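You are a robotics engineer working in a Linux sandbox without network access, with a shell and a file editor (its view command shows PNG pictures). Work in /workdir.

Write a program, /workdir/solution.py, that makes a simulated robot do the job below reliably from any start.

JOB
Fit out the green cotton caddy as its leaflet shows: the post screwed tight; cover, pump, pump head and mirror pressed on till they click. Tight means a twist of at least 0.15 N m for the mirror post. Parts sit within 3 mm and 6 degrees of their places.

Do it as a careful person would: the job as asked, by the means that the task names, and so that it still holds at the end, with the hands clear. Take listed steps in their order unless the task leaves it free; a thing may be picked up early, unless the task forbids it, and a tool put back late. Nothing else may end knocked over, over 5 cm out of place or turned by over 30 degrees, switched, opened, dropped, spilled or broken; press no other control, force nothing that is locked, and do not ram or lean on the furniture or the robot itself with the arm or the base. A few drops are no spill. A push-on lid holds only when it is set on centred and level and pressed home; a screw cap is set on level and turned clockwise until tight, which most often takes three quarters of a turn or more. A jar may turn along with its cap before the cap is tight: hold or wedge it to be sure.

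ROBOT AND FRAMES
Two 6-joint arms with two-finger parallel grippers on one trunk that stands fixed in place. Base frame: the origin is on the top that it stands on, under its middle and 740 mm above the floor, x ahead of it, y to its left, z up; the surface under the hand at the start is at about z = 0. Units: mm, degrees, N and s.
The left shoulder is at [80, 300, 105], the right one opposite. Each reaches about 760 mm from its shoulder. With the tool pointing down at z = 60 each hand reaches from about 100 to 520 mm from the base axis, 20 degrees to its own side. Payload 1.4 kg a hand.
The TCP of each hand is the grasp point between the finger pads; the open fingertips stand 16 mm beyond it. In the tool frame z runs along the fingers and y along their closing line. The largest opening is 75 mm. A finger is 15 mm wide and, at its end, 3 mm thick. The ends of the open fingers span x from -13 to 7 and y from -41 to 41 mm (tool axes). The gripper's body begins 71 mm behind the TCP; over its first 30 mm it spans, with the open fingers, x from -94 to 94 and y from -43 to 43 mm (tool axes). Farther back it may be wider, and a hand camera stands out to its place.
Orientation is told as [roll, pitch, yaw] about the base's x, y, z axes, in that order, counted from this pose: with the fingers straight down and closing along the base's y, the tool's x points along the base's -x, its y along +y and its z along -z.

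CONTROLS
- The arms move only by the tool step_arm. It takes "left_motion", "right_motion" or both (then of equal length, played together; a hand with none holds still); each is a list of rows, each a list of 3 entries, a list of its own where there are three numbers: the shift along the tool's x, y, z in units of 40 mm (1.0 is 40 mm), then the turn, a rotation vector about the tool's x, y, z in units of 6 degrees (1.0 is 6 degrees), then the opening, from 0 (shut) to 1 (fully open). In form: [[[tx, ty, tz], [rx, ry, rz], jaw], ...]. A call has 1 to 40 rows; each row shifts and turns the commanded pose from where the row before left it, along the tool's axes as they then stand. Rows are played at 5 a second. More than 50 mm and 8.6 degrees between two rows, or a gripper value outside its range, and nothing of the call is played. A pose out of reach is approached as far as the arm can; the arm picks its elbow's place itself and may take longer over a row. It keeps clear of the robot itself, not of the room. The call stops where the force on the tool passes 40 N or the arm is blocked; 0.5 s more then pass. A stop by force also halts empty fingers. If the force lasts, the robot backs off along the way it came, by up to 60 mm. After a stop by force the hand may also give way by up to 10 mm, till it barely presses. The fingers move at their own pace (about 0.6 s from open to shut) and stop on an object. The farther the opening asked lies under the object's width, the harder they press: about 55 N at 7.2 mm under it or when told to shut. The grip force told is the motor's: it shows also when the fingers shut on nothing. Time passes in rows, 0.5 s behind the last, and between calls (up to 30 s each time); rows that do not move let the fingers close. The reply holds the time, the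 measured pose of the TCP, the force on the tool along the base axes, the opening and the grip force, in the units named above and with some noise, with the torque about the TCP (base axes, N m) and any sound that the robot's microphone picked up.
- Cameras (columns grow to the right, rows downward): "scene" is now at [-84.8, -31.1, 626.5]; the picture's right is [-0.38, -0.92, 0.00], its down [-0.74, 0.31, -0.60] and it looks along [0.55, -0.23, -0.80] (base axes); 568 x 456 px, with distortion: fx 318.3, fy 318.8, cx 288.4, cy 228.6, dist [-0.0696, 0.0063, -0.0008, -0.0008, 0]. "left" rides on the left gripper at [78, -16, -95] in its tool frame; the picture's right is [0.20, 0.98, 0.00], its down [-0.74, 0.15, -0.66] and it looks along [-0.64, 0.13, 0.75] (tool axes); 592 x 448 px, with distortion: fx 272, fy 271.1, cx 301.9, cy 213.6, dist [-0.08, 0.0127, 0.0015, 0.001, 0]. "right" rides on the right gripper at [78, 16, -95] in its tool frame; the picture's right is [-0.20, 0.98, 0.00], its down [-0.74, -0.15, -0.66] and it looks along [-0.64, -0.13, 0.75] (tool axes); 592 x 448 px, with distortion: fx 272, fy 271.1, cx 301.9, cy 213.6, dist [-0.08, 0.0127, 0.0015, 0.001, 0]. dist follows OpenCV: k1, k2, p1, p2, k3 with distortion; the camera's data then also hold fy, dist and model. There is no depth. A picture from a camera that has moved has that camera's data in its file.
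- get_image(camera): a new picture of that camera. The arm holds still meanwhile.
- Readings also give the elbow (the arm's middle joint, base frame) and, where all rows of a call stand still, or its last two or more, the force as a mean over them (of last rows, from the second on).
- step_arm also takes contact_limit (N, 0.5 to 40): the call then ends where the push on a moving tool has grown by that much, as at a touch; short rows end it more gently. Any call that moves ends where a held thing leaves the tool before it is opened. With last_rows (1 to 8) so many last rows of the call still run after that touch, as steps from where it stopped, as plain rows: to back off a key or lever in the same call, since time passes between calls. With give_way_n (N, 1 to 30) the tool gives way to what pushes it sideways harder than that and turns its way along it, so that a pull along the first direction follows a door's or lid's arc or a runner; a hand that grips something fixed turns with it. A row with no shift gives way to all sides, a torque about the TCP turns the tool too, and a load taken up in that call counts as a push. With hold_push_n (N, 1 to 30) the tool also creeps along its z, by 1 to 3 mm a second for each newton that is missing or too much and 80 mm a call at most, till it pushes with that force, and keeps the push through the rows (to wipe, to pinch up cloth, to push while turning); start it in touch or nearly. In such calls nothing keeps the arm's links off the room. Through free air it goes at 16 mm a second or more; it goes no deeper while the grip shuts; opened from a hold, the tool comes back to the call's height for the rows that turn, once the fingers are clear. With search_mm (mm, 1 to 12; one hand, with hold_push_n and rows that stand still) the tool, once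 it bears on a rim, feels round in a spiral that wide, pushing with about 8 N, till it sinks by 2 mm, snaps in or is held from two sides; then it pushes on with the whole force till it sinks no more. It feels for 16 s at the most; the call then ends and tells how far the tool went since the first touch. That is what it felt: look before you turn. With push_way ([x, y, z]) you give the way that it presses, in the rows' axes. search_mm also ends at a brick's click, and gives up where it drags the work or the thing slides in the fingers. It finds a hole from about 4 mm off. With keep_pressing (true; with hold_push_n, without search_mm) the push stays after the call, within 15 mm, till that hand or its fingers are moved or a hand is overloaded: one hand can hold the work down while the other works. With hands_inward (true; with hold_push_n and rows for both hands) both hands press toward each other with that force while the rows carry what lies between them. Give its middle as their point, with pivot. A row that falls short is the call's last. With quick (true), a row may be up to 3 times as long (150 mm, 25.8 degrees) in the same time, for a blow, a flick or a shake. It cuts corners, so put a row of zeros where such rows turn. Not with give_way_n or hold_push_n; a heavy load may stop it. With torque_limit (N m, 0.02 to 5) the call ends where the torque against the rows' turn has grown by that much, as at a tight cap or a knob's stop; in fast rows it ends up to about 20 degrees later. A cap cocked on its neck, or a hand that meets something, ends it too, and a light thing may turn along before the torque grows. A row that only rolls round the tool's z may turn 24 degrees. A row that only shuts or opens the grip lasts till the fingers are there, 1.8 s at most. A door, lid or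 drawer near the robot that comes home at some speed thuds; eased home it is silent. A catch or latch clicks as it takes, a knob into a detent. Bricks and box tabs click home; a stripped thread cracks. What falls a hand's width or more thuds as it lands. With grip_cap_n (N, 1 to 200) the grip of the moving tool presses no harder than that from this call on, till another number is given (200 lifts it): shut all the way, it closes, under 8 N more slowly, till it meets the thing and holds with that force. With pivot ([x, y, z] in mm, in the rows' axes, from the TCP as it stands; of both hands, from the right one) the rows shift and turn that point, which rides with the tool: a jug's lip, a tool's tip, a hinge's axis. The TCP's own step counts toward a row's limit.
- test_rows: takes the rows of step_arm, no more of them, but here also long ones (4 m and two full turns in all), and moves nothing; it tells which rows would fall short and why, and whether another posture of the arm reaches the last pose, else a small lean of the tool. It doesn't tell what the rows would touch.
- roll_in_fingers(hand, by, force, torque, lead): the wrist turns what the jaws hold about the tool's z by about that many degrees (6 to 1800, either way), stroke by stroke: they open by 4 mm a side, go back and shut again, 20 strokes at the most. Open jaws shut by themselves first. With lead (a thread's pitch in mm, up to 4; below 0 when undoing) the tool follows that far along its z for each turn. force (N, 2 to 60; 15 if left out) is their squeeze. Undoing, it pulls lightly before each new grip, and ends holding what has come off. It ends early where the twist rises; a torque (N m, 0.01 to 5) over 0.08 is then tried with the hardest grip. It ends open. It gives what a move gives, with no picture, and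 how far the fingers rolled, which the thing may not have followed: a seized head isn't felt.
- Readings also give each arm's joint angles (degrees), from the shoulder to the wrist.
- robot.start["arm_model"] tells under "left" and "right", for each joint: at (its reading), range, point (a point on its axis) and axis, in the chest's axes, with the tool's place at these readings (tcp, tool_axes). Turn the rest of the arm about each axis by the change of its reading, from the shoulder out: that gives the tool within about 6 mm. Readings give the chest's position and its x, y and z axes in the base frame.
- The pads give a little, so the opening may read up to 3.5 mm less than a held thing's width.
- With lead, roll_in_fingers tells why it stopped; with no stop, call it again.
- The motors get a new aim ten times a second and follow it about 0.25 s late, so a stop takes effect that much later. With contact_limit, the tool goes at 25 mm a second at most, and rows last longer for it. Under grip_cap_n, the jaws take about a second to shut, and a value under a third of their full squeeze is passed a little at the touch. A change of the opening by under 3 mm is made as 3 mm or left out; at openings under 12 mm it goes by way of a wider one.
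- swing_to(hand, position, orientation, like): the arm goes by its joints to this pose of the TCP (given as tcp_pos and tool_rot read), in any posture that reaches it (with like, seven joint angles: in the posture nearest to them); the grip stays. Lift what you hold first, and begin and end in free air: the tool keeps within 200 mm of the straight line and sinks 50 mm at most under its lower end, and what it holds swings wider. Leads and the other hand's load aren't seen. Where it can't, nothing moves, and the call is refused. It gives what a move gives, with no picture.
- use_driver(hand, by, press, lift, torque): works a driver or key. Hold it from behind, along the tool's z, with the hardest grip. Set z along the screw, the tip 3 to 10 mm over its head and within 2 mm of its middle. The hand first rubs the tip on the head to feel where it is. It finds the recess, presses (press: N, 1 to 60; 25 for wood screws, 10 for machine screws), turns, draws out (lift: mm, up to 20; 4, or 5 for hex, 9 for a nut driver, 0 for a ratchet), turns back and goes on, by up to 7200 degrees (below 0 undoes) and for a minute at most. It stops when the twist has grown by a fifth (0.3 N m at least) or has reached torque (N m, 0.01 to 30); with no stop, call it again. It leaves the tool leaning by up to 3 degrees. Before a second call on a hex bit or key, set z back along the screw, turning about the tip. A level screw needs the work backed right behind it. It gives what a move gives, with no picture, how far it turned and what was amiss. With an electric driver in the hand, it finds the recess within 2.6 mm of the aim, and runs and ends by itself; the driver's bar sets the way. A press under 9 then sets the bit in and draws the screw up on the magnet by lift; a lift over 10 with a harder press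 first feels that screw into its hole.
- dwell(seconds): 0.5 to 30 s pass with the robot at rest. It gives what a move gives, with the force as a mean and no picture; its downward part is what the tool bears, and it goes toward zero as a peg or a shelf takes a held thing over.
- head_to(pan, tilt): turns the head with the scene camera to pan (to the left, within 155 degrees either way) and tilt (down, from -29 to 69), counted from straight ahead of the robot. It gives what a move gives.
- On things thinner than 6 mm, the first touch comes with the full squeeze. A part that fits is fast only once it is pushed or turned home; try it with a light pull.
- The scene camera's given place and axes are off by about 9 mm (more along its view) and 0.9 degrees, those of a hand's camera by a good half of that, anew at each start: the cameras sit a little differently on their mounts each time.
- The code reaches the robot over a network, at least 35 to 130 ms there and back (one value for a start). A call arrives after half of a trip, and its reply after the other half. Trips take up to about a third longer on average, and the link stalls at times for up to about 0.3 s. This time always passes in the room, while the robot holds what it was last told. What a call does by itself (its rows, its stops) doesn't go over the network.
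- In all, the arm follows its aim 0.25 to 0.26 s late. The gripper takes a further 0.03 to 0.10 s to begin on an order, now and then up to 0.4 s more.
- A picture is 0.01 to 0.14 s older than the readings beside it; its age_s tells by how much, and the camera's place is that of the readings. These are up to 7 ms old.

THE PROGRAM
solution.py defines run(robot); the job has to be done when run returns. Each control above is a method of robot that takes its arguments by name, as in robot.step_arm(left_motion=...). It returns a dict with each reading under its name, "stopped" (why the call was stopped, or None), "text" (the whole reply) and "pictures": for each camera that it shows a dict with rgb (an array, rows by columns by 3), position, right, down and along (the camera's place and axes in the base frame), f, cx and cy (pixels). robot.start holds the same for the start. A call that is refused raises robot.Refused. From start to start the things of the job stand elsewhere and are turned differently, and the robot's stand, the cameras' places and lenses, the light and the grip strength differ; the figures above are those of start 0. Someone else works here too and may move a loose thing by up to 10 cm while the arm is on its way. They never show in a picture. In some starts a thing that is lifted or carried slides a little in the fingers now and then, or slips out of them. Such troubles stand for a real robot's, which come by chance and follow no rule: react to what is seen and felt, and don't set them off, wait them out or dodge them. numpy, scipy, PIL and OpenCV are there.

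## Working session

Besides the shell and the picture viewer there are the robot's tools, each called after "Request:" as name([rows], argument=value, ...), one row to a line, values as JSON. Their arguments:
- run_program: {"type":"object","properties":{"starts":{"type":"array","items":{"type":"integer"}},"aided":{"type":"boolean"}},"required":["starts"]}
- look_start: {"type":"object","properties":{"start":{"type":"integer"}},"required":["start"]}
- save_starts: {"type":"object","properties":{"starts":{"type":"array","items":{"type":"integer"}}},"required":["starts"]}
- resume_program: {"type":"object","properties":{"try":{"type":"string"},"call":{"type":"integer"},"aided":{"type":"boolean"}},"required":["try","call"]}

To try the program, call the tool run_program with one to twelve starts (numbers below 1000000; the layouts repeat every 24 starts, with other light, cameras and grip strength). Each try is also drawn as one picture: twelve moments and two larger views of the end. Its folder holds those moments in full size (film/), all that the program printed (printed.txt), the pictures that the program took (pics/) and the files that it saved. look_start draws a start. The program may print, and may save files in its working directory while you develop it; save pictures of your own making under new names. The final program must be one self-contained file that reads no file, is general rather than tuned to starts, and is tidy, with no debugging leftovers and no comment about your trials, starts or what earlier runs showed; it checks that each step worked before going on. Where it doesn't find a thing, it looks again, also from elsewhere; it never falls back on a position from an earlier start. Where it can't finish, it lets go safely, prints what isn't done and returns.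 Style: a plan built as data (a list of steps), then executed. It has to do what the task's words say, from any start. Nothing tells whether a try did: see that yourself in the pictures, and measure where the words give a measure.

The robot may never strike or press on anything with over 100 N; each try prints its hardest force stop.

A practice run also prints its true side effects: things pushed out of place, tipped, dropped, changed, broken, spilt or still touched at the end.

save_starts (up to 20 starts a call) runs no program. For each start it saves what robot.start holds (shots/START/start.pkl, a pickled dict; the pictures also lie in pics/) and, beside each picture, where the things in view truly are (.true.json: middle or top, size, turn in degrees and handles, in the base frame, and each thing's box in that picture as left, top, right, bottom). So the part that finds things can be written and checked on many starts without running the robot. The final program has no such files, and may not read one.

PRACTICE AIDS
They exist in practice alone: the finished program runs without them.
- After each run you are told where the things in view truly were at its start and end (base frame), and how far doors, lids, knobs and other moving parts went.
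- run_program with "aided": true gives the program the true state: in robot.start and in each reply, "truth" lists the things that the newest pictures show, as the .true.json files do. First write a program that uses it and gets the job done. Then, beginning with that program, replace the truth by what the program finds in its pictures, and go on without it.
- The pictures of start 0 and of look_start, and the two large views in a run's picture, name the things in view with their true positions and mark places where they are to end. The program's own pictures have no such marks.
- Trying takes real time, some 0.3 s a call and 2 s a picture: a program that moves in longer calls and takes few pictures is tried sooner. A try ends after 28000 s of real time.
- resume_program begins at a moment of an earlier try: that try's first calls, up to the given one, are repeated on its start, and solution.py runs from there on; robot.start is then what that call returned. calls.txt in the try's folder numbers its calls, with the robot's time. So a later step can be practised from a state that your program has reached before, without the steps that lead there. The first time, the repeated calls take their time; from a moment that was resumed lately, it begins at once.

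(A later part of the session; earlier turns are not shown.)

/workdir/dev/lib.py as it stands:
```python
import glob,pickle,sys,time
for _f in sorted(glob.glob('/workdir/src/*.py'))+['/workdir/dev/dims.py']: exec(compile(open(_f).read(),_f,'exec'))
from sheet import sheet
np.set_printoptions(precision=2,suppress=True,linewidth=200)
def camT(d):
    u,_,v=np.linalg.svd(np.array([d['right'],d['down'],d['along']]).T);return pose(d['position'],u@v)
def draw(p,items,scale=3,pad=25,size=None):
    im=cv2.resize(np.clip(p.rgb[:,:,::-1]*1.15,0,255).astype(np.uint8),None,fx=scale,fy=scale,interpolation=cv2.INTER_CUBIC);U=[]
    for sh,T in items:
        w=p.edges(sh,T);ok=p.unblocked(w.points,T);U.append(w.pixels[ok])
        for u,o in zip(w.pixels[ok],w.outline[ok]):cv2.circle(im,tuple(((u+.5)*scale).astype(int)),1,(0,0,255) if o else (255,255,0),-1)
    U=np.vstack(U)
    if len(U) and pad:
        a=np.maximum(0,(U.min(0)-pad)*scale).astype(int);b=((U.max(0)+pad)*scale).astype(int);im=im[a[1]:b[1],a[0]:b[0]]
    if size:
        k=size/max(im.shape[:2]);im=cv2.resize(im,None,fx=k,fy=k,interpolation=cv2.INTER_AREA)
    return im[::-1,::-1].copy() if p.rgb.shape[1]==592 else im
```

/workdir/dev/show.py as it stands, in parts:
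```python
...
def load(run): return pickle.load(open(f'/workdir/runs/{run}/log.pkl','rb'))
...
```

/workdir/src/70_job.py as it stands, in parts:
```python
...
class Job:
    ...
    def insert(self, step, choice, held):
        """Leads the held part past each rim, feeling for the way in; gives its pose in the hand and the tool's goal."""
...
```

View /workdir/v/s.png

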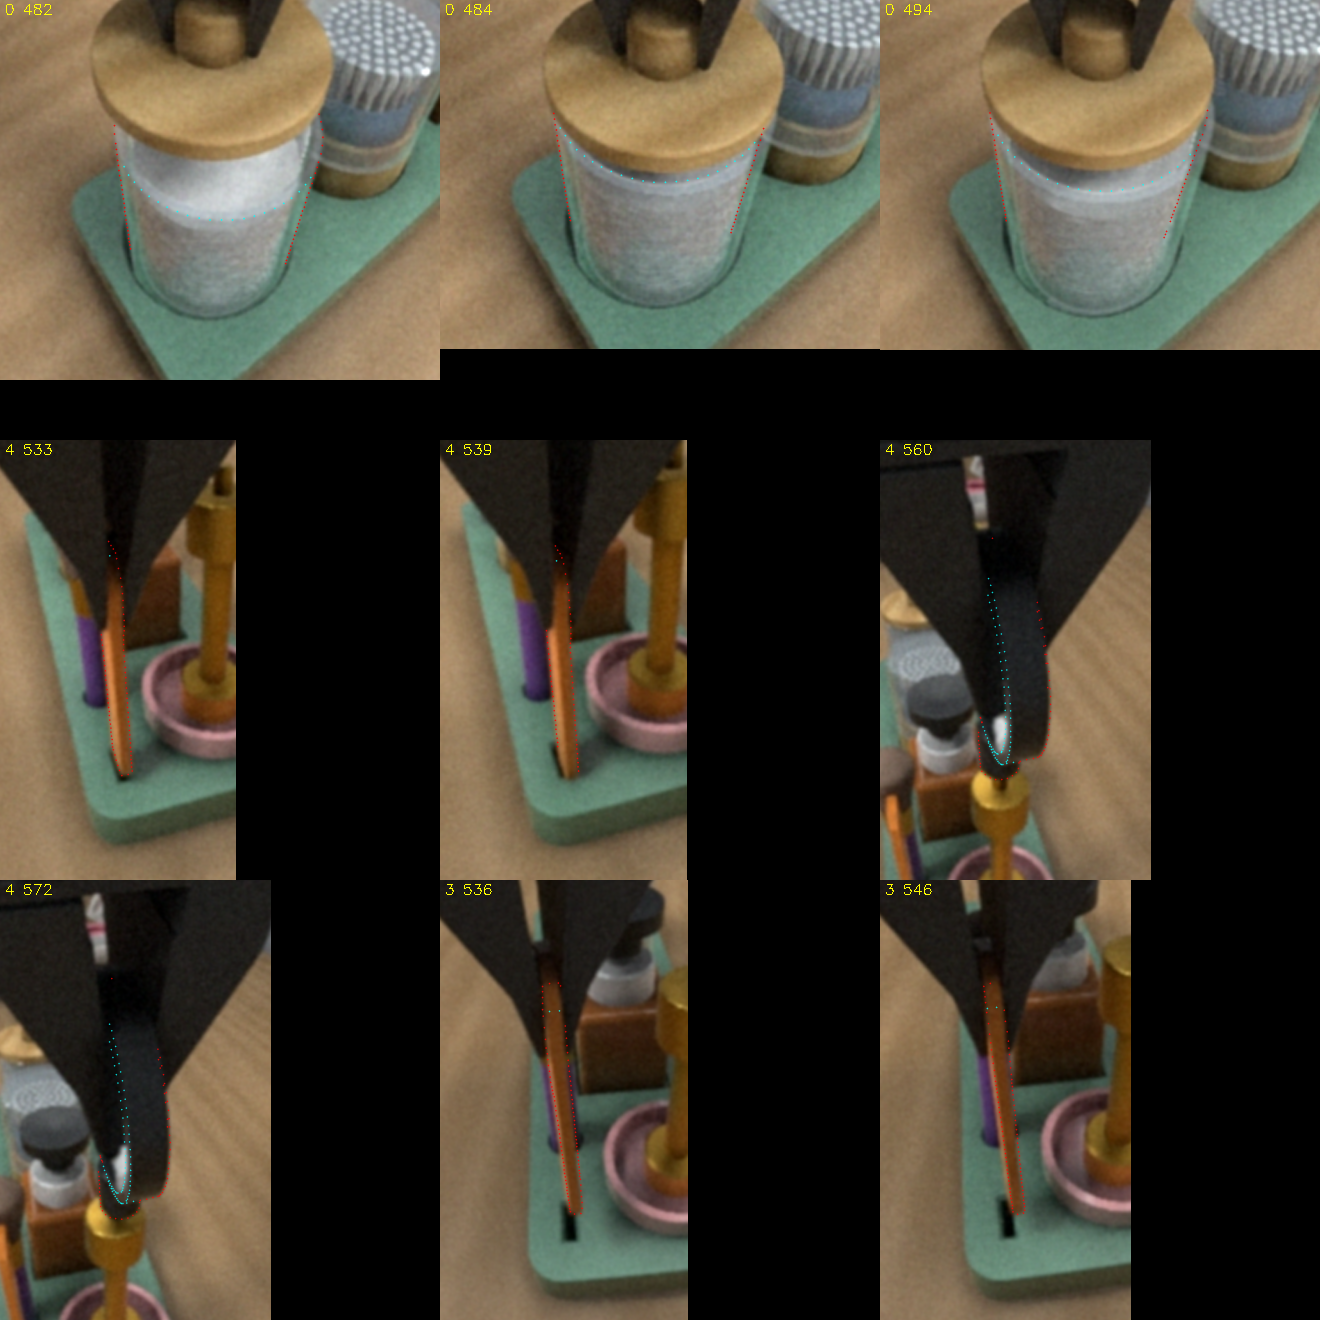

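```bash
cd /workdir; sed -n 1,29p dev/dims.py; python - <<'E'
import sys;sys.path.insert(0,'dev')
from show import *
L=load('016_start4');G={}
for f in L['fits']:
    d=f['pics'][0]
    if d['id'] is not None:G[d['id']]=(L['pics'][d['id']]['data']['rgb'].size,d['gain'])
g=np.array([v[1] for v in G.values()]);print(g[1::6].T.round(2))
E
```

```text
DIM=dict(
 caddy=dict(H=17.1,W=43.,rc=13.,wh=16.3,fl=4.,tx=-97.,tr=29.8,px=-28.,pr=27.8,bx=34.,bw=20.8,hx=79.2,hy=-28.,hr=6.05,lx=114.2,lw=7.,lh=2.3,sx=99.5,sy=14.,sr=3.,sz=32.),
 dish=dict(r=26.,h=13.,ri=23.,fl=3.,hr=3.6),
 post=dict(fr=12.,fz=12.,sr=4.8,k0=68.,k1=87.,kr=11.,pr=3.,h=97.),
 bottle=dict(w=20.,rc=2.,z=58.,nr=10.5,h=69.,hr=5.),
 pot=dict(r=27.,z=30.,sr=24.5,h=40.,ri=22.),
 tube=dict(r=29.,h=78.,ri=27.,fl=3.),
 pads=dict(r=25.,h=30.),
 bundle=dict(r=19.5,br=20.5,b0=18.,b1=54.,h=72.),
 pump=dict(tr=2.,c0=40.,c1=54.,cr=14.5,nr=6.,n1=59.,sr=3.5,h=69.),
 cover=dict(r=27.,h=54.),
 head=dict(nr=8.5,z=10.,r=17.,h=21.),
 lid=dict(pr=26.,z0=7.,z1=13.,r=29.,kr=9.,h=28.),
 spatula=dict(w=6.2,t=1.6,z0=58.,z1=66.,z2=80.,pw=9.,tw=5.,h=88.),
 brush=dict(r=5.5,f0=60.,f1=76.,fr=6.5,r1=7.,zm=96.,rm=11.5,z2=103.,r2=9.5,r3=5.,h=107.),
 mirror=dict(sr=7.,z=17.,c=48.,r=32.,t=4.5,g=28.5),
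)
def make(n,d):
    class D:pass
    g=D();g.__dict__.update(d);NO=(False,False)
    if n=='caddy':return Shape(block(0,g.H,135,g.W,'green',g.rc),drum(g.fl,g.H,g.tr,'green',at=(g.tx,0),bore=True),drum(g.fl,g.H,g.pr,'green',at=(g.px,0),bore=True),block(g.fl,g.H,g.bw,g.bw,'green',at=(g.bx,0),bore=True),
        drum(g.fl,g.H,g.hr,'green',at=(g.hx,g.hy),bore=True,rims=(False,True)),block(g.fl,g.H,g.lw,g.lh,'green',at=(g.lx,g.hy),bore=True,rims=(False,True)),drum(g.H,g.sz,g.sr,'brass',at=(g.sx,g.sy)))
    if n=='dish':return Shape(drum(0,g.h,g.r,'pink'),drum(g.fl,g.h,g.ri,'pink',bore=True))
    if n=='post':return Shape(drum(0,g.fz,g.fr,'brass'),drum(g.fz,g.k0,g.sr,'brass'),drum(g.k0,g.k1,g.kr,'brass'),drum(g.k1,g.h,g.pr,'brass'))
    if n=='bottle':return Shape(block(0,g.z,g.w,g.w,'amber',g.rc),drum(g.z,g.h,g.nr,'amber'),drum(g.z,g.h,g.hr,'amber',bore=True,rims=(False,True)))
    if n=='pot':return Shape(drum(0,g.z,g.r,'wood'),drum(g.z,g.h,g.sr,'wood'),drum(3,g.h,g.ri,'wood',bore=True))
    if n=='tube':return Shape(drum(0,g.h,g.r,'clear'))
    if n=='pads':return Shape(drum(0,g.h,g.r,'cotton'))
    if n=='bundle':return Shape(drum(0,g.b0,g.r,'cotton',rims=(True,False)),drum(g.b0,g.b1,g.br,'blue'),drum(g.b1,g.h,g.r,'cotton',rims=(False,True)))
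[[1.46 1.45 1.4  1.33 1.53 1.49 1.46 1.41 1.3  1.42 1.38 1.4  1.34 1.38 1.17 1.56 1.33 1.33 1.29 1.42 1.35 1.28 1.36 1.41 1.42 1.34 1.26]
 [1.46 1.45 1.38 1.31 1.53 1.5  1.46 1.39 1.29 1.4  1.36 1.38 1.32 1.37 1.16 1.55 1.33 1.33 1.28 1.42 1.34 1.26 1.35 1.4  1.44 1.34 1.26]
 [1.53 1.5  1.5  1.41 1.62 1.59 1.49 1.51 1.4  1.51 1.48 1.48 1.44 1.49 1.24 1.69 1.37 1.37 1.3  1.47 1.39 1.36 1.47 1.46 1.57 1.39 1.3 ]]
```

```bash
cd /workdir; wc -l src/*.py dev/*.py; cat src/10_geom.py src/20_shapes.py src/25_things.py src/27_plan.py
```

```text
    83 src/10_geom.py
   160 src/20_shapes.py
    41 src/25_things.py
    48 src/27_plan.py
   253 src/30_pictures.py
   232 src/40_arms.py
   108 src/50_room.py
    47 src/55_choice.py
    52 src/60_setup.py
   268 src/70_job.py
    15 dev/a4.py
    22 dev/armfit.py
    47 dev/armfit2.py
    38 dev/armfit3.py
    23 dev/armfit4.py
    56 dev/ba.py
    44 dev/base.py
    11 dev/bill.py
    89 dev/cadfit.py
    36 dev/carve.py
    47 dev/dims.py
    13 dev/e1.py
    32 dev/e2.py
    43 dev/e3.py
    20 dev/e4.py
    26 dev/explore_head.py
    51 dev/fing.py
    62 dev/hooks.py
    17 dev/lib.py
    17 dev/mkviews.py
    14 dev/r1.py
     6 dev/resume.py
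    11 dev/sheet.py
    22 dev/show.py
     4 dev/sub.py
    21 dev/t1.py
    22 dev/t2.py
    11 dev/t3.py
    22 dev/t4.py
    17 dev/vis0.py
    30 dev/x1.py
    24 dev/x2.py
    19 dev/x3.py
    24 dev/x4.py
  2248 total
"""Fit out the cotton caddy as its leaflet shows.

The things are found by matching shape models to the pictures. Each arm is first calibrated against the caddy.
Then PLAN is worked off: a part is fetched, measured in the fingers, set in its place and checked there.
Lengths are in mm and angles in degrees; a pose is a 4 x 4 matrix.
"""
from collections import namedtuple
from itertools import product

import cv2
import numpy as np
from numpy.linalg import inv, norm
from scipy.optimize import least_squares
from scipy.spatial.transform import Rotation


class Trouble(Exception):
    """Something did not go as it should."""


# ---------------------------------------------------------------- poses

def pose(place=(0, 0, 0), turn=(0, 0, 0)):
    """The pose with this place and this rotation vector (or matrix); both may be stacks."""
    place, turn = np.asarray(place, float), np.asarray(turn, float)
    if turn.shape != (3, 3):
        turn = Rotation.from_rotvec(turn, degrees=True).as_matrix()
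    result = np.zeros(np.broadcast_shapes(place.shape[:-1], turn.shape[:-2]) + (4, 4))
    result[..., :3, :3], result[..., :3, 3], result[..., 3, 3] = turn, place, 1
    return result


def spin(axis, angle):
    """A turn about the x, y or z axis (0, 1, 2); the angle may be an array."""
    angle = np.radians(angle)
    result = np.tile(np.eye(4), np.shape(angle) + (1, 1))
    a, b = (axis + 1) % 3, (axis + 2) % 3
    result[..., a, a] = result[..., b, b] = np.cos(angle)
    result[..., b, a], result[..., a, b] = np.sin(angle), -np.sin(angle)
    return result


def twist(frame):
    """The place and the rotation vector of a pose, as six numbers."""
    return np.concatenate([frame[..., :3, 3], Rotation.from_matrix(frame[..., :3, :3]).as_rotvec(degrees=True)], -1)


def untwist(six):
    return pose(six[:3], six[3:])


def moved(frame, points):
    return points @ frame[:3, :3].T + frame[:3, 3]


def raised(frame, height):
    return pose((0, 0, height)) @ frame


def heading(frame):
    return np.degrees(np.arctan2(frame[1, 0], frame[0, 0]))


def lean(frame):
    """How far the z axis of a pose is from upright."""
    return np.degrees(np.arccos(np.clip(frame[2, 2], -1, 1)))


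def wrap(angle, period=360):
    return (angle + period / 2) % period - period / 2


def unit(vectors):
    return vectors / (norm(vectors, axis=-1, keepdims=True) + 1e-9)


def between(start, end, step=25, turn=6):
    """Poses on the straight way from start (left out) to end."""
    shift, angle = end[:3, 3] - start[:3, 3], twist(inv(start) @ end)[3:]
    count = int(max(1, np.ceil(norm(shift) / step), np.ceil(norm(angle) / turn)))
    return [pose(shift * k) @ start @ pose(turn=angle * k) for k in np.arange(1, count + 1) / count]


# ---------------------------------------------------------------- shapes

def compass(angles):
    return np.stack([np.cos(angles), np.sin(angles)], -1)


class Solid:
    """A convex piece between two level sections, each (z, half x, half y, corner radius, middle x, middle y).

    A bore is a hole, open at its top. rims tells whether the lower and the upper section show as edges.
    """
    AROUND = np.linspace(0, 2 * np.pi, 145) + 1e-4

    def __init__(self, low, high, paint, bore=False, rims=(True, True), frame=np.eye(4)):
        self.low, self.high = np.array(low, float), np.array(high, float)
        self.paint, self.bore, self.rims, self.frame = paint, bore, rims, frame
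        caps = [[0, 0, -1, low[0]], [0, 0, 1, -high[0]]]
        self.planes = np.vstack([self.walls(self.AROUND[:-1:6]), caps]) @ inv(frame)
        self.fine_walls = self.walls(self.AROUND)

    def points(self, angles, share):
        """The wall's points that face these ways, this share of the way up."""
        z, hx, hy, corner, x, y = self.low + share * (self.high - self.low)
        ways = compass(angles)
        flat = np.sign(ways) * [hx - corner, hy - corner] + corner * ways + [x, y]
        return np.c_[flat, np.full(len(flat), z)]

    def walls(self, angles):
        """The wall's tangent planes: a point lies outside where plane . (x, y, z, 1) > 0."""
        ways, low, high = compass(angles), self.points(angles, 0), self.points(angles, 1)
        normals = unit(np.c_[ways, -((high - low)[:, :2] * ways).sum(1) / (self.high[0] - self.low[0])])
        return np.c_[normals, -(normals * low).sum(1)]

    def ring(self, share, spacing):
        """Points evenly spread round a section, and the ways that they face."""
        line = self.points(self.AROUND, share)
        length = np.r_[0, np.cumsum(norm(np.diff(line, axis=0), axis=1))]
        count = max(12, int(length[-1] / spacing))
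        at = (np.arange(count) + .5) / count * length[-1]
        return np.stack([np.interp(at, length, c) for c in line.T], 1), np.interp(at, length, self.AROUND)

    def levels(self, spacing):
        count = max(1, round((self.high[0] - self.low[0]) / spacing))
        return (np.arange(count) + .5) / count

    def edges(self, eye, spacing):
        """The edges turned to the eye, as rows: point, way along, way out of the material, 1 on the outline."""
        eye = np.r_[moved(inv(self.frame), eye), 1]
        rows = [np.zeros((0, 10))]
        for share, cap_seen in ((0, eye[2] < self.low[0]), (1, eye[2] > self.high[0])):
            if not self.rims[share]:
                continue
            points, angles = self.ring(share, spacing)
            walls = self.walls(angles)
            facing = walls @ eye / norm(eye[:3] - points, axis=1)
            outline = ((facing > 0) != cap_seen) & (not self.bore)
            shown = (facing < -.25) | bool(share) if self.bore else (facing > 0) | cap_seen
            shown = shown & (outline | (abs(facing) > .12) | (facing > 0) & self.bore)
            outward = walls[:, :3] * (-1 if self.bore else 1) + [0, 0, 2 * share - 1]
            along = np.c_[compass(angles + np.pi / 2), 0 * angles]
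            rows.append(np.c_[points, along, outward, outline][shown])
        facing = self.fine_walls @ eye
        for k in np.flatnonzero(facing[1:] * facing[:-1] < 0) if not self.bore else ():
            angle = self.AROUND[k:k + 1] + np.diff(self.AROUND[:2]) * facing[k] / (facing[k] - facing[k + 1])
            low, high = self.points(angle, 0)[0], self.points(angle, 1)[0]
            for share in self.levels(spacing):
                rows.append([np.r_[low + share * (high - low), unit(high - low), self.fine_walls[k, :3], 1]])
        rows = np.vstack(rows)
        turn = self.frame[:3, :3].T
        return np.c_[moved(self.frame, rows[:, :3]), rows[:, 3:6] @ turn, rows[:, 6:9] @ turn, rows[:, 9]]

    def skin(self, spacing):
        """Points spread over the surface, as rows: point, normal."""
        rows = []
        for share in self.levels(spacing):
            points, angles = self.ring(share, spacing)
            rows.append(np.c_[points, self.walls(angles)[:, :3]])
        for share, section in enumerate((self.low, self.high)):
            middle, count = section[[4, 5, 0]], max(1, round(min(section[1:3]) / spacing))
            for scale in (np.arange(count) + .5) / count:
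                points = middle + scale * (self.ring(share, spacing / scale)[0] - middle)
                rows.append(np.c_[points, np.tile([0, 0, 2 * share - 1], (len(points), 1))])
        rows = np.vstack(rows)
        return np.c_[moved(self.frame, rows[:, :3]), rows[:, 3:] @ self.frame[:3, :3].T]


def drum(z0, z1, r0, paint, r1=None, at=(0, 0), **more):
    r1 = r1 or r0
    return Solid((z0, r0, r0, r0, *at), (z1, r1, r1, r1, *at), paint, **more)


def block(z0, z1, hx, hy, paint, corner=.5, at=(0, 0), **more):
    return Solid((z0, hx, hy, corner, *at), (z1, hx, hy, corner, *at), paint, **more)


def hidden(points, eye, planes):
    """Which points the solids with these planes (solids x planes x 4) hide from the eye."""
    if not len(planes):
        return np.zeros(len(points), bool)
    here = np.einsum('spk,nk->nsp', planes[..., :3], points, optimize=True) + planes[..., 3] + .35
    there = planes[..., :3] @ eye + planes[..., 3] + .35
    crossing = here / np.where(here == there, 1e-9, here - there)
    enter = np.where(here > 0, np.where(there > 0, 2, crossing), 0).max(2)
    leave = np.where((here <= 0) & (there > 0), crossing, 1).min(2)
    return (enter < leave).any(1)


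class Shape:
    """A thing's solids, in its own frame: the origin is the middle of its foot, z is its axis."""

    def __init__(self, *solids):
        self.solids, self.paints = solids, np.array([s.paint for s in solids])
        self.planes = np.array([s.planes for s in solids if not s.bore])
        self.opaque = self.planes[[s.paint != 'clear' for s in solids if not s.bore]]
        self.hull = np.vstack([moved(s.frame, s.ring(share, 6)[0]) for s in solids if not s.bore
                               for share in np.r_[0, s.levels(8), 1]])
        self.height, self.radius = self.hull[:, 2].max(), norm(self.hull[:, :2], axis=1).max()
        self.skins = [s.skin(max(4, self.radius / 7)) for s in solids]

    def in_sight(self, points, eye):
        """Which of its points the thing itself leaves in sight; those in a bore are seen through its mouth."""
        points = points.copy()
        for solid in self.solids:
            if solid.bore and eye[2] > solid.high[0]:
                rise = (solid.high[0] + .4 - points[:, 2:]) / (eye[2] - points[:, 2:] + 1e-9)
                mouth = points + (eye - points) * rise
                inside = (np.c_[points, np.ones(len(points))] @ solid.planes.T).max(1) < .1
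                inside &= (np.c_[mouth, np.ones(len(points))] @ solid.planes[:-2].T).max(1) < .1
                points[inside] = mouth[inside]
        return ~hidden(points, eye, self.opaque)

    def edges(self, eye, spacing):
        """The edges in sight (rows as Solid.edges gives them) and the number of each one's solid."""
        rows = [s.edges(eye, spacing) for s in self.solids]
        owners, rows = np.repeat(np.arange(len(rows)), [len(r) for r in rows]), np.vstack(rows)
        shown = self.in_sight(rows[:, :3], eye)
        beyond = rows[:, :3] + 1.5 * unit(rows[:, 6:9])
        rows[:, 9] *= ~hidden(beyond + unit(beyond - eye) * 300, eye, self.planes)
        return rows[shown], owners[shown]

    def faces(self, eye):
        """Points of the surface in sight, and the number of each one's solid."""
        rows = [skin[(unit(eye - skin[:, :3]) * skin[:, 3:]).sum(1) > (2 if s.bore else .3), :3]
                for s, skin in zip(self.solids, self.skins)]
        owners, points = np.repeat(np.arange(len(rows)), [len(r) for r in rows]), np.vstack(rows)
        shown = self.in_sight(points, eye)
        return points[shown], owners[shown]


def hand_shape(opening):
    """Both fingers as the hand's camera sees them, in the tool's frame."""
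    levels = [(-61, -92, 31), (-43, -60, 19.3), (-23, -35, 10.9), (-3, -20.7, 5), (9, -11, 2.9), (13, -4, 2.6)]
    solids = []
    for side in (1, -1):
        cuts = [(z, (6.6 - back) / 2, thick / 2, .3, (6.6 + back) / 2, side * (opening + thick) / 2)
                for z, back, thick in levels]
        solids += [Solid(a, b, 'black', rims=(False, b is cuts[-1])) for a, b in zip(cuts, cuts[1:])]
    return Shape(*solids)


def spatula_shape():
    cuts = [(z, half, 2, .5, 0, 0) for z, half in ((0, 6.2), (60, 6.2), (68.3, 8.9), (81.4, 8.9), (87.7, 4.9))]
    return Shape(*[Solid(a, b, 'orange', rims=(a is cuts[0], b is cuts[-1])) for a, b in zip(cuts, cuts[1:])])


SMOOTH = (False, False)
DISC = pose((0, 0, 48)) @ spin(0, 90)
SHAPES = {
    'caddy': Shape(block(0, 17.1, 135, 42.9, 'green', 13),
                   drum(4.2, 17.1, 29.8, 'green', at=(-97, 0), bore=True),
                   drum(4.2, 17.1, 27.8, 'green', at=(-28, 0), bore=True),
                   block(4.2, 17.1, 20.9, 20.9, 'green', at=(34, 0), bore=True),
                   drum(4.2, 17.1, 6.2, 'green', at=(79, -28.2), bore=True, rims=(False, True)),
                   block(4.2, 17.1, 7, 2.4, 'green', at=(114, -28.2), bore=True, rims=(False, True)),
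                   drum(17.1, 31, 2.5, 'brass', at=(99, 13))),
    'rack': Shape(block(0, 43.5, 104, 23, 'wood', 1)),
    'dish': Shape(drum(0, 12.3, 25.7, 'pink'), drum(2.5, 12.3, 23, 'pink', bore=True)),
    'post': Shape(drum(0, 12.2, 11.9, 'brass'), drum(12.2, 69.3, 4.8, 'brass'), drum(69.3, 87, 10.7, 'brass'),
                  drum(87, 96, 2.8, 'brass')),
    'bottle': Shape(block(0, 57, 19.6, 19.6, 'amber', 1.5), drum(57, 68.3, 10.4, 'amber'),
                    drum(57, 68.3, 5.6, 'amber', bore=True, rims=(False, True))),
    'pot': Shape(drum(0, 29.5, 26.8, 'wood'), drum(29.5, 39, 24.3, 'wood'), drum(3, 39, 21.4, 'wood', bore=True)),
    'tube': Shape(drum(0, 77.5, 28.8, 'clear')),
    'pads': Shape(drum(0, 29, 25, 'cotton')),
    'bundle': Shape(drum(0, 19, 18.5, 'cotton', rims=(True, False)), drum(19, 52.5, 20.2, 'blue'),
                    drum(52.5, 71.5, 18.5, 'cotton', rims=(False, True))),
    'pump': Shape(drum(0, 40, 2, 'white'), drum(40, 54.2, 14.5, 'white'), drum(54.2, 60.2, 6.2, 'white'),
                  drum(60.2, 68.5, 3.8, 'white')),
    'cover': Shape(drum(0, 53.3, 26.8, 'clear')),
    'head': Shape(drum(0, 12.4, 9, 'black'), drum(12.4, 20.6, 16.8, 'black')),
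    'lid': Shape(drum(0, 7, 25, 'wood'), drum(7, 12.5, 28.8, 'wood'), drum(12.5, 27.2, 8.7, 'wood')),
    'spatula': spatula_shape(),
    'brush': Shape(drum(0, 62, 5.6, 'purple'), drum(62, 77, 6.5, 'brass'),
                   drum(77, 95.7, 6.8, 'tan', 11.6, rims=SMOOTH), drum(95.7, 101.4, 11.6, 'tan', 10.7, rims=SMOOTH),
                   drum(101.4, 107, 10.7, 'tan', 3.9, rims=SMOOTH)),
    'mirror': Shape(drum(0, 17, 6.8, 'black', rims=(True, False)), drum(-4.7, 4.7, 31.6, 'black', frame=DISC),
                    drum(-5.2, 5.2, 28.7, 'glass', frame=DISC)),
    'cup': Shape(drum(0, 50, 22, 'teal')),
}


# ---------------------------------------------------------------- the plan

# A grip: the width between the fingers, the height on the part's axis at which they meet it, how far beyond the TCP
# that is, the squeeze (N), the turns about the axis that leave it the same grip (None: any) and the tilts to try.
Grip = namedtuple('Grip', 'width height depth force turns tilts')
TILTS = (10, 5, 15, 0, 20, 25, 30, 35)
GRIPS = {
    'dish': Grip(52, 11, 10, 20, None, TILTS),
    'post': Grip(22, 78, 3, 30, None, (0,)),
    'pot': Grip(54, 27, 7, 25, None, TILTS),
    'bottle': Grip(40, 47, 3, 30, (0, 90, 180, 270), TILTS),
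    'tube': Grip(58, 66, 2, 15, None, TILTS),
    'pads': Grip(50, 25, 8, 6, None, TILTS),
    'bundle': Grip(41, 57, 3, 12, None, TILTS),
    'pump': Grip(29, 50.5, 9, 50, None, TILTS),
    'cover': Grip(54, 42, 3, 30, None, TILTS),
    'head': Grip(34, 16.5, 6, 50, None, TILTS),
    'lid': Grip(18, 22.5, 8, 20, None, TILTS),
    'spatula': Grip(4, 72, 2, 25, (0, 180), TILTS),
    'brush': Grip(23, 95, 2, 20, None, TILTS),
    'mirror': Grip(10, 42, 2, 50, (0, 180), TILTS),
}

# A step: the part, the thing that takes it, its seat in that thing's frame, the heights over the seat at which it has
# to pass a rim, and how it is finished: set down, let slide down a tube, pressed till it clicks or screwed tight.
Step = namedtuple('Step', 'part host seat rims finish')
PLAN = [
    Step('dish', 'caddy', (99, 13, 19), (13,), 'set'),
    Step('post', 'caddy', (99, 13, 22.4), (10,), 'screw'),
    Step('pot', 'caddy', (-28, 0, 5), (13,), 'set'),
    Step('bottle', 'caddy', (34, 0, 5), (13,), 'set'),
    Step('tube', 'caddy', (-97, 0, 5), (13,), 'set'),
    Step('pads 1', 'tube', (0, 0, 4), (74,), 'slide'),
    Step('pads 2', 'tube', (0, 0, 34), (44,), 'slide'),
    Step('bundle', 'pot', (0, 0, 4), (36,), 'set'),
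    Step('pump', 'bottle', (0, 0, 18), (51, 11), 'press'),
    Step('cover', 'pot', (0, 0, 30), (46, 10), 'press'),
    Step('head', 'pump', (0, 0, 61), (9,), 'press'),
    Step('lid', 'tube', (0, 0, 71), (7,), 'set'),
    Step('brush', 'caddy', (79, -28.2, 3), (15,), 'set'),
    Step('spatula', 'caddy', (114, -28.2, 3), (15,), 'set'),
    Step('mirror', 'post', (0, 0, 87), (10,), 'press'),
]
RACK_TOP = 44
RACK_SEATS = {'pump': ((-78, 0, 4), 0), 'brush': ((-28, 0, 24), 0), 'spatula': ((22, 0, 24), 0),
              'mirror': ((79, 0, 44), 90)}
```

```bash
cd /workdir; cat src/30_pictures.py
```

```text
# ---------------------------------------------------------------- pictures

TABLE = np.float32([131, 107, 78])
# The ranges of log brightness, log red / green and log blue / green, where the table has the colour TABLE.
PAINTS = {
    'green': ((3.7, 5.3), (-.45, -.18), (-.28, -.06)),
    'pink': ((4.2, 5.4), (.22, .48), (-.07, .12)),
    'brass': ((3.5, 5.0), (.2, .55), (-2.2, -.58)),
    'amber': ((3.5, 4.9), (.38, .75), (-1.3, -.36)),
    'orange': ((3.8, 5.0), (.38, .75), (-1.3, -.44)),
    'wood': ((3.6, 5.3), (.17, .33), (-.65, -.38)),
    'clear': ((4.4, 5.4), (-.06, .11), (-.15, .1)),
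    'cotton': ((4.7, 6.0), (-.05, .05), (-.05, .07)),
    'white': ((4.6, 6.0), (-.05, .06), (-.07, .07)),
    'blue': ((4.1, 5.1), (-.5, -.15), (.08, .35)),
    'purple': ((3.7, 4.7), (.22, .6), (.1, .8)),
    'tan': ((4.1, 5.0), (.13, .26), (-.19, -.06)),
    'black': ((2.5, 4.15), (-.1, .1), (-.14, .15)),
    'teal': ((3.3, 5.0), (-2.5, -.6), (-.15, .2)),
}
OPPONENT = np.float32([[.3, .59, .11], [.9, -.9, 0], [.35, .35, -.7]]).T
Edges = namedtuple('Edges', 'points pixels normals outline paints')
Match = namedtuple('Match', 'pose edges colour seen')


def sample(image, pixels):
    """The image's values at these pixels; zero outside it."""
    flat = pixels.reshape(-1, 2).astype(np.float32)
    padded = np.vstack([flat, np.zeros((512 - len(flat) % 512, 2), np.float32)]).reshape(-1, 512, 2)
    values = cv2.remap(image, padded, None, cv2.INTER_LINEAR).reshape((-1,) + image.shape[2:])
    return values[:len(flat)].reshape(pixels.shape[:-1] + image.shape[2:])


def blur(image, sigma):
    return cv2.GaussianBlur(image, (0, 0), sigma)


class Picture:
    """A picture, the pose of its camera and the solids known to stand in the way."""

    def __init__(self, data, camera, gain=None):
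        self.data, self.camera, self.blockers, self.maps = data, camera, np.zeros((0, 26, 4)), {}
        self.rgb = blur(data['rgb'].astype(np.float32), .6)
        self.gain = self.table_gain() if gain is None else gain
        self.rgb *= self.gain
        self.tone = self.rgb @ OPPONENT
        logs = np.log(blur(self.rgb, .6) + 6)
        self.hue = np.dstack([logs.mean(2), logs[..., 0] - logs[..., 1], logs[..., 2] - logs[..., 1]])
        gx, gy = (cv2.Sobel(self.tone, -1, k, 1 - k, scale=1 / 8) for k in (1, 0))
        xx, xy, yy = (gx * gx).sum(2), (gx * gy).sum(2), (gy * gy).sum(2)
        self.lines = np.dstack([xx - yy, 2 * xy]) / (blur(xx + yy, 1.2) * 1.5 + 9)[..., None]

    def table_gain(self):
        """The gains that give the table top its usual colour."""
        spots = np.mgrid[140:500:6, -400:240:6, 0:1].reshape(3, -1).T
        colours = sample(self.rgb, self.project(spots)) + 1
        red, green, blue = colours.T
        wooden = (red > 1.12 * green) & (green > 1.08 * blue) & (red < 1.7 * green) & (green < 1.9 * blue)
        if wooden.sum() < 100:
            raise Trouble('the table is not in the picture')
        return TABLE / np.median(colours[wooden], 0)

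    def project(self, points, frame=np.eye(4)):
        seen = moved(inv(self.camera) @ frame, points)
        x, y = np.moveaxis(seen[..., :2] / np.maximum(seen[..., 2:], 1), -1, 0)
        k1, k2, p1, p2 = self.data['dist'][:4]
        r2 = np.minimum(x * x + y * y, 3)
        scale = 1 + k1 * r2 + k2 * r2 * r2
        u = x * scale + 2 * p1 * x * y + p2 * (r2 + 2 * x * x)
        v = y * scale + 2 * p2 * x * y + p1 * (r2 + 2 * y * y)
        return np.stack([self.data['f'] * u + self.data['cx'], self.data['fy'] * v + self.data['cy']], -1)

    def eye(self, frame):
        return moved(inv(frame), self.camera[:3, 3])

    def unblocked(self, points, frame):
        """Which points of a thing at this pose are in the picture and behind no blocker."""
        pixels = self.project(points, frame)
        inside = ((pixels > 4) & (pixels < np.array(self.rgb.shape[1::-1]) - 5)).all(1)
        return inside & ~hidden(moved(frame, points), self.camera[:3, 3], self.blockers)

    def edges(self, shape, frame, spacing=4):
        """The edges that a shape at this pose would show, about this many pixels apart."""
        eye = self.eye(frame)
        rows, owners = shape.edges(eye, max(1.5, spacing * norm(eye - [0, 0, shape.height / 2]) / self.data['f']))
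        points = rows[:, :3]
        across = unit(np.cross(rows[:, 3:6], points - eye))
        across *= np.sign((across * rows[:, 6:9]).sum(1, keepdims=True))
        pixels = self.project(points, frame)
        normals = unit(self.project(points + .1 * rows[:, 3:6], frame) - pixels)[:, ::-1] * [1, -1]
        normals *= np.sign(((self.project(points + .1 * across, frame) - pixels) * normals).sum(1, keepdims=True))
        return Edges(points, pixels, normals, rows[:, 9] > 0, shape.paints[owners])

    def faces(self, shape, frame):
        """Points of the painted faces that a shape at this pose would show, and their paints."""
        points, owners = shape.faces(self.eye(frame))
        painted = np.isin(shape.paints[owners], list(PAINTS))
        return points[painted], shape.paints[owners][painted]

    def map(self, name, sigma=0):
        """The directions of the edges ('lines') or how well each pixel fits a paint, blurred by sigma."""
        if (name, sigma) not in self.maps:
            if sigma:
                image = blur(self.map(name), sigma)
            elif name == 'lines':
                image = self.lines
            else:
                low, high = np.float32(PAINTS[name]).T
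                off = np.maximum(0, np.maximum(low - self.hue, self.hue - high)) / np.float32([.15, .03, .035])
                image = np.exp(-.5 * (off * off).sum(2))
            self.maps[name, sigma] = image
        return self.maps[name, sigma]

    def painted(self, pixels, paints, sigma=0):
        """How well these pixels fit their paints; the last axis but one runs over the paints."""
        values = np.zeros(pixels.shape[:-1])
        for paint in set(paints) & set(PAINTS):
            values[..., paints == paint] = sample(self.map(paint, sigma), pixels[..., paints == paint, :])
        return values

    def score(self, edges, edge_pixels, face_pixels, paints, sigma):
        """How well the picture shows a thing whose edges and faces fall on these pixels; both may be stacks."""
        nx, ny = edges.normals.T
        lines = (sample(self.map('lines', sigma), edge_pixels) * np.c_[nx * nx - ny * ny, 2 * nx * ny]).sum(-1)
        outside = (edge_pixels + (2 + sigma) * edges.normals)[..., edges.outline, :]
        colour = mean(self.painted(face_pixels, paints, sigma / 2))
        spill = mean(self.painted(outside, edges.paints[edges.outline], sigma / 2))
        return (1 + sigma / 2) * mean(lines) + .7 * (colour - .7 * spill)

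    def peaks(self, edges, reach):
        """Where each edge point's normal crosses edges of the picture: their offsets and strengths."""
        offsets = np.arange(-reach - 1, reach + 1.1, .5)
        line = edges.pixels + offsets[:, None, None] * edges.normals
        tone = sum(sample(self.tone, line + k * edges.normals[:, ::-1] * [1, -1]) for k in (-1.2, 0, 1.2)) / 3
        slope = norm(tone[2:] - tone[:-2], axis=2)
        before, here, after = slope[:-2], slope[1:-1], slope[2:]
        place = offsets[2:-2, None] + .25 * (before - after) / np.minimum(before - 2 * here + after, -1e-6)
        strength = (here >= before) & (here > after)
        strength = strength * here ** 2 / (here ** 2 + 9 + .05 * slope.max(0) ** 2)
        inside = self.painted(line[2:-2] - 2 * edges.normals, edges.paints)
        plain = ~edges.outline | (edges.paints == 'clear')
        return np.clip(place, -50, 50), strength * np.where(plain, 1, .35 + .65 * inside)


def mean(values):
    return values.sum(-1) / max(1, values.shape[-1])


def keep(edges, which):
    return Edges(*(column[which] for column in edges))


class Fit:
    """Fits the pose of a shape to pictures, starting from a guess with this spread (shifts, then turns).

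    The spread counts along the axes and about the origin of the pose 'about'.
    """

    def __init__(self, pictures, shape, guess, spread, about=None, floor=-1):
        self.pictures, self.shape, self.floor = pictures, shape, floor
        self.about = guess if about is None else about
        self.local = inv(self.about) @ guess
        self.basis = np.diag(spread)[np.flatnonzero(spread)]
        self.state = np.zeros(len(self.basis))

    def pose(self, change=0):
        return self.about @ untwist((self.state + change) @ self.basis) @ self.local

    def shown(self, picture, points):
        return picture.unblocked(points, self.pose()) & (moved(self.pose(), points)[:, 2] > self.floor)

    def edges(self, picture, spacing):
        edges = picture.edges(self.shape, self.pose(), spacing)
        return keep(edges, self.shown(picture, edges.points))

    def faces(self, picture):
        points, paints = picture.faces(self.shape, self.pose())
        shown = self.shown(picture, points)
        return points[shown], paints[shown]

    def motion(self, picture, points):
        """The points' pixels, and how they move with each number of the state."""
        pixels = picture.project(points, self.pose())
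        return pixels, np.array([picture.project(points, self.pose(change)) - pixels
                                 for change in np.eye(len(self.state)) * .01]) * 100

    def search(self, rounds=((1.2, 3), (.6, 2), (.3, 1.3), (.15, 1))):
        """Tries many poses in a narrowing cloud."""
        random = np.random.default_rng(0)
        count = len(self.state)
        cloud = np.eye(count)
        for number, (width, sigma) in enumerate(rounds):
            changes = random.multivariate_normal(np.zeros(count), cloud * width ** 2, 300 * count)
            changes[0] = 0
            score = -.01 * ((self.state + changes) ** 2).sum(1)
            for picture in self.pictures:
                edges, (points, paints) = self.edges(picture, 7), self.faces(picture)
                step = 1 + len(points) // 80
                pixels = [at + np.tensordot(changes, motion, 1) for at, motion in
                          (self.motion(picture, edges.points), self.motion(picture, points[::step]))]
                score += picture.score(edges, *pixels, paints[::step], sigma)
            best = changes[np.argsort(-score)[:8 * count]]
            self.state = self.state + best[0]
            cloud = (best - best[0]).T @ (best - best[0]) / len(best) / width ** 2 * 4 + .01 * np.eye(count)
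        return self

    def refine(self, passes=((2, 1.5, 1.2), (1, .8, .6, .6))):
        """Draws the shape's edges on to those of the pictures."""
        for sigmas in passes:
            place, strength, rates = [], [], []
            for picture in self.pictures:
                edges = self.edges(picture, 3)
                found = picture.peaks(edges, 5)
                place.append(found[0])
                strength.append(found[1])
                rates.append((self.motion(picture, edges.points)[1] * edges.normals).sum(2))
            place, strength, rates = np.hstack(place), np.hstack(strength), np.hstack(rates)
            change = np.zeros(len(self.state))
            for sigma in sigmas:
                pull = strength * np.exp(-.5 * ((place - change @ rates) / sigma) ** 2)
                total = pull.sum(0) + .15
                stiffness = (rates * pull.sum(0) / total) @ rates.T + np.eye(len(change))
                change = np.linalg.solve(stiffness, rates @ ((pull * place).sum(0) / total) - self.state)
            self.state = self.state + change
        agreed = (strength * np.exp(-.5 * ((place - change @ rates) / .9) ** 2)).max(0)
        colours = [picture.painted(picture.project(points, self.pose()), paints)
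                   for picture in self.pictures for points, paints in [self.faces(picture)]]
        return Match(self.pose(), mean(agreed), mean(np.hstack(colours)), len(agreed))


def candidates(picture, shape, level, area, turns=(0,), step=4, count=4):
    """The upright poses at this level and within this area (x0, x1, y0, y1) that best fit the picture."""
    tile = np.mgrid[-10:10, -10:10, 0:1].reshape(3, -1).T * step + [step / 2, step / 2, 0]
    rows = []
    for x, y, turn in product(np.arange(area[0] + 10 * step, area[1] + 10 * step, 20 * step),
                              np.arange(area[2] + 10 * step, area[3] + 10 * step, 20 * step), turns):
        middle = pose((x, y, 0))
        frame = pose((0, 0, level), (0, 0, turn))
        edges, (points, paints) = picture.edges(shape, middle @ frame, 5), picture.faces(shape, middle @ frame)
        skip = 1 + len(points) // 40
        pixels = [picture.project(moved(frame, p) + tile[:, None], middle) for p in (edges.points, points[::skip])]
        rows.append(np.c_[picture.score(edges, *pixels, paints[::skip], step / 4), tile[:, :2] + [x, y],
                          np.full(len(tile), turn)])
    rows = np.vstack(rows)
    rows = rows[(rows[:, 1] < area[1]) & (rows[:, 2] < area[3])]
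    found = []
    while len(rows) and len(found) < count:
        score, x, y, turn = rows[np.argmax(rows[:, 0])]
        found.append((score, pose((x, y, level), (0, 0, turn))))
        rows = rows[norm(rows[:, 1:3] - [x, y], axis=1) > 20]
    return found
```

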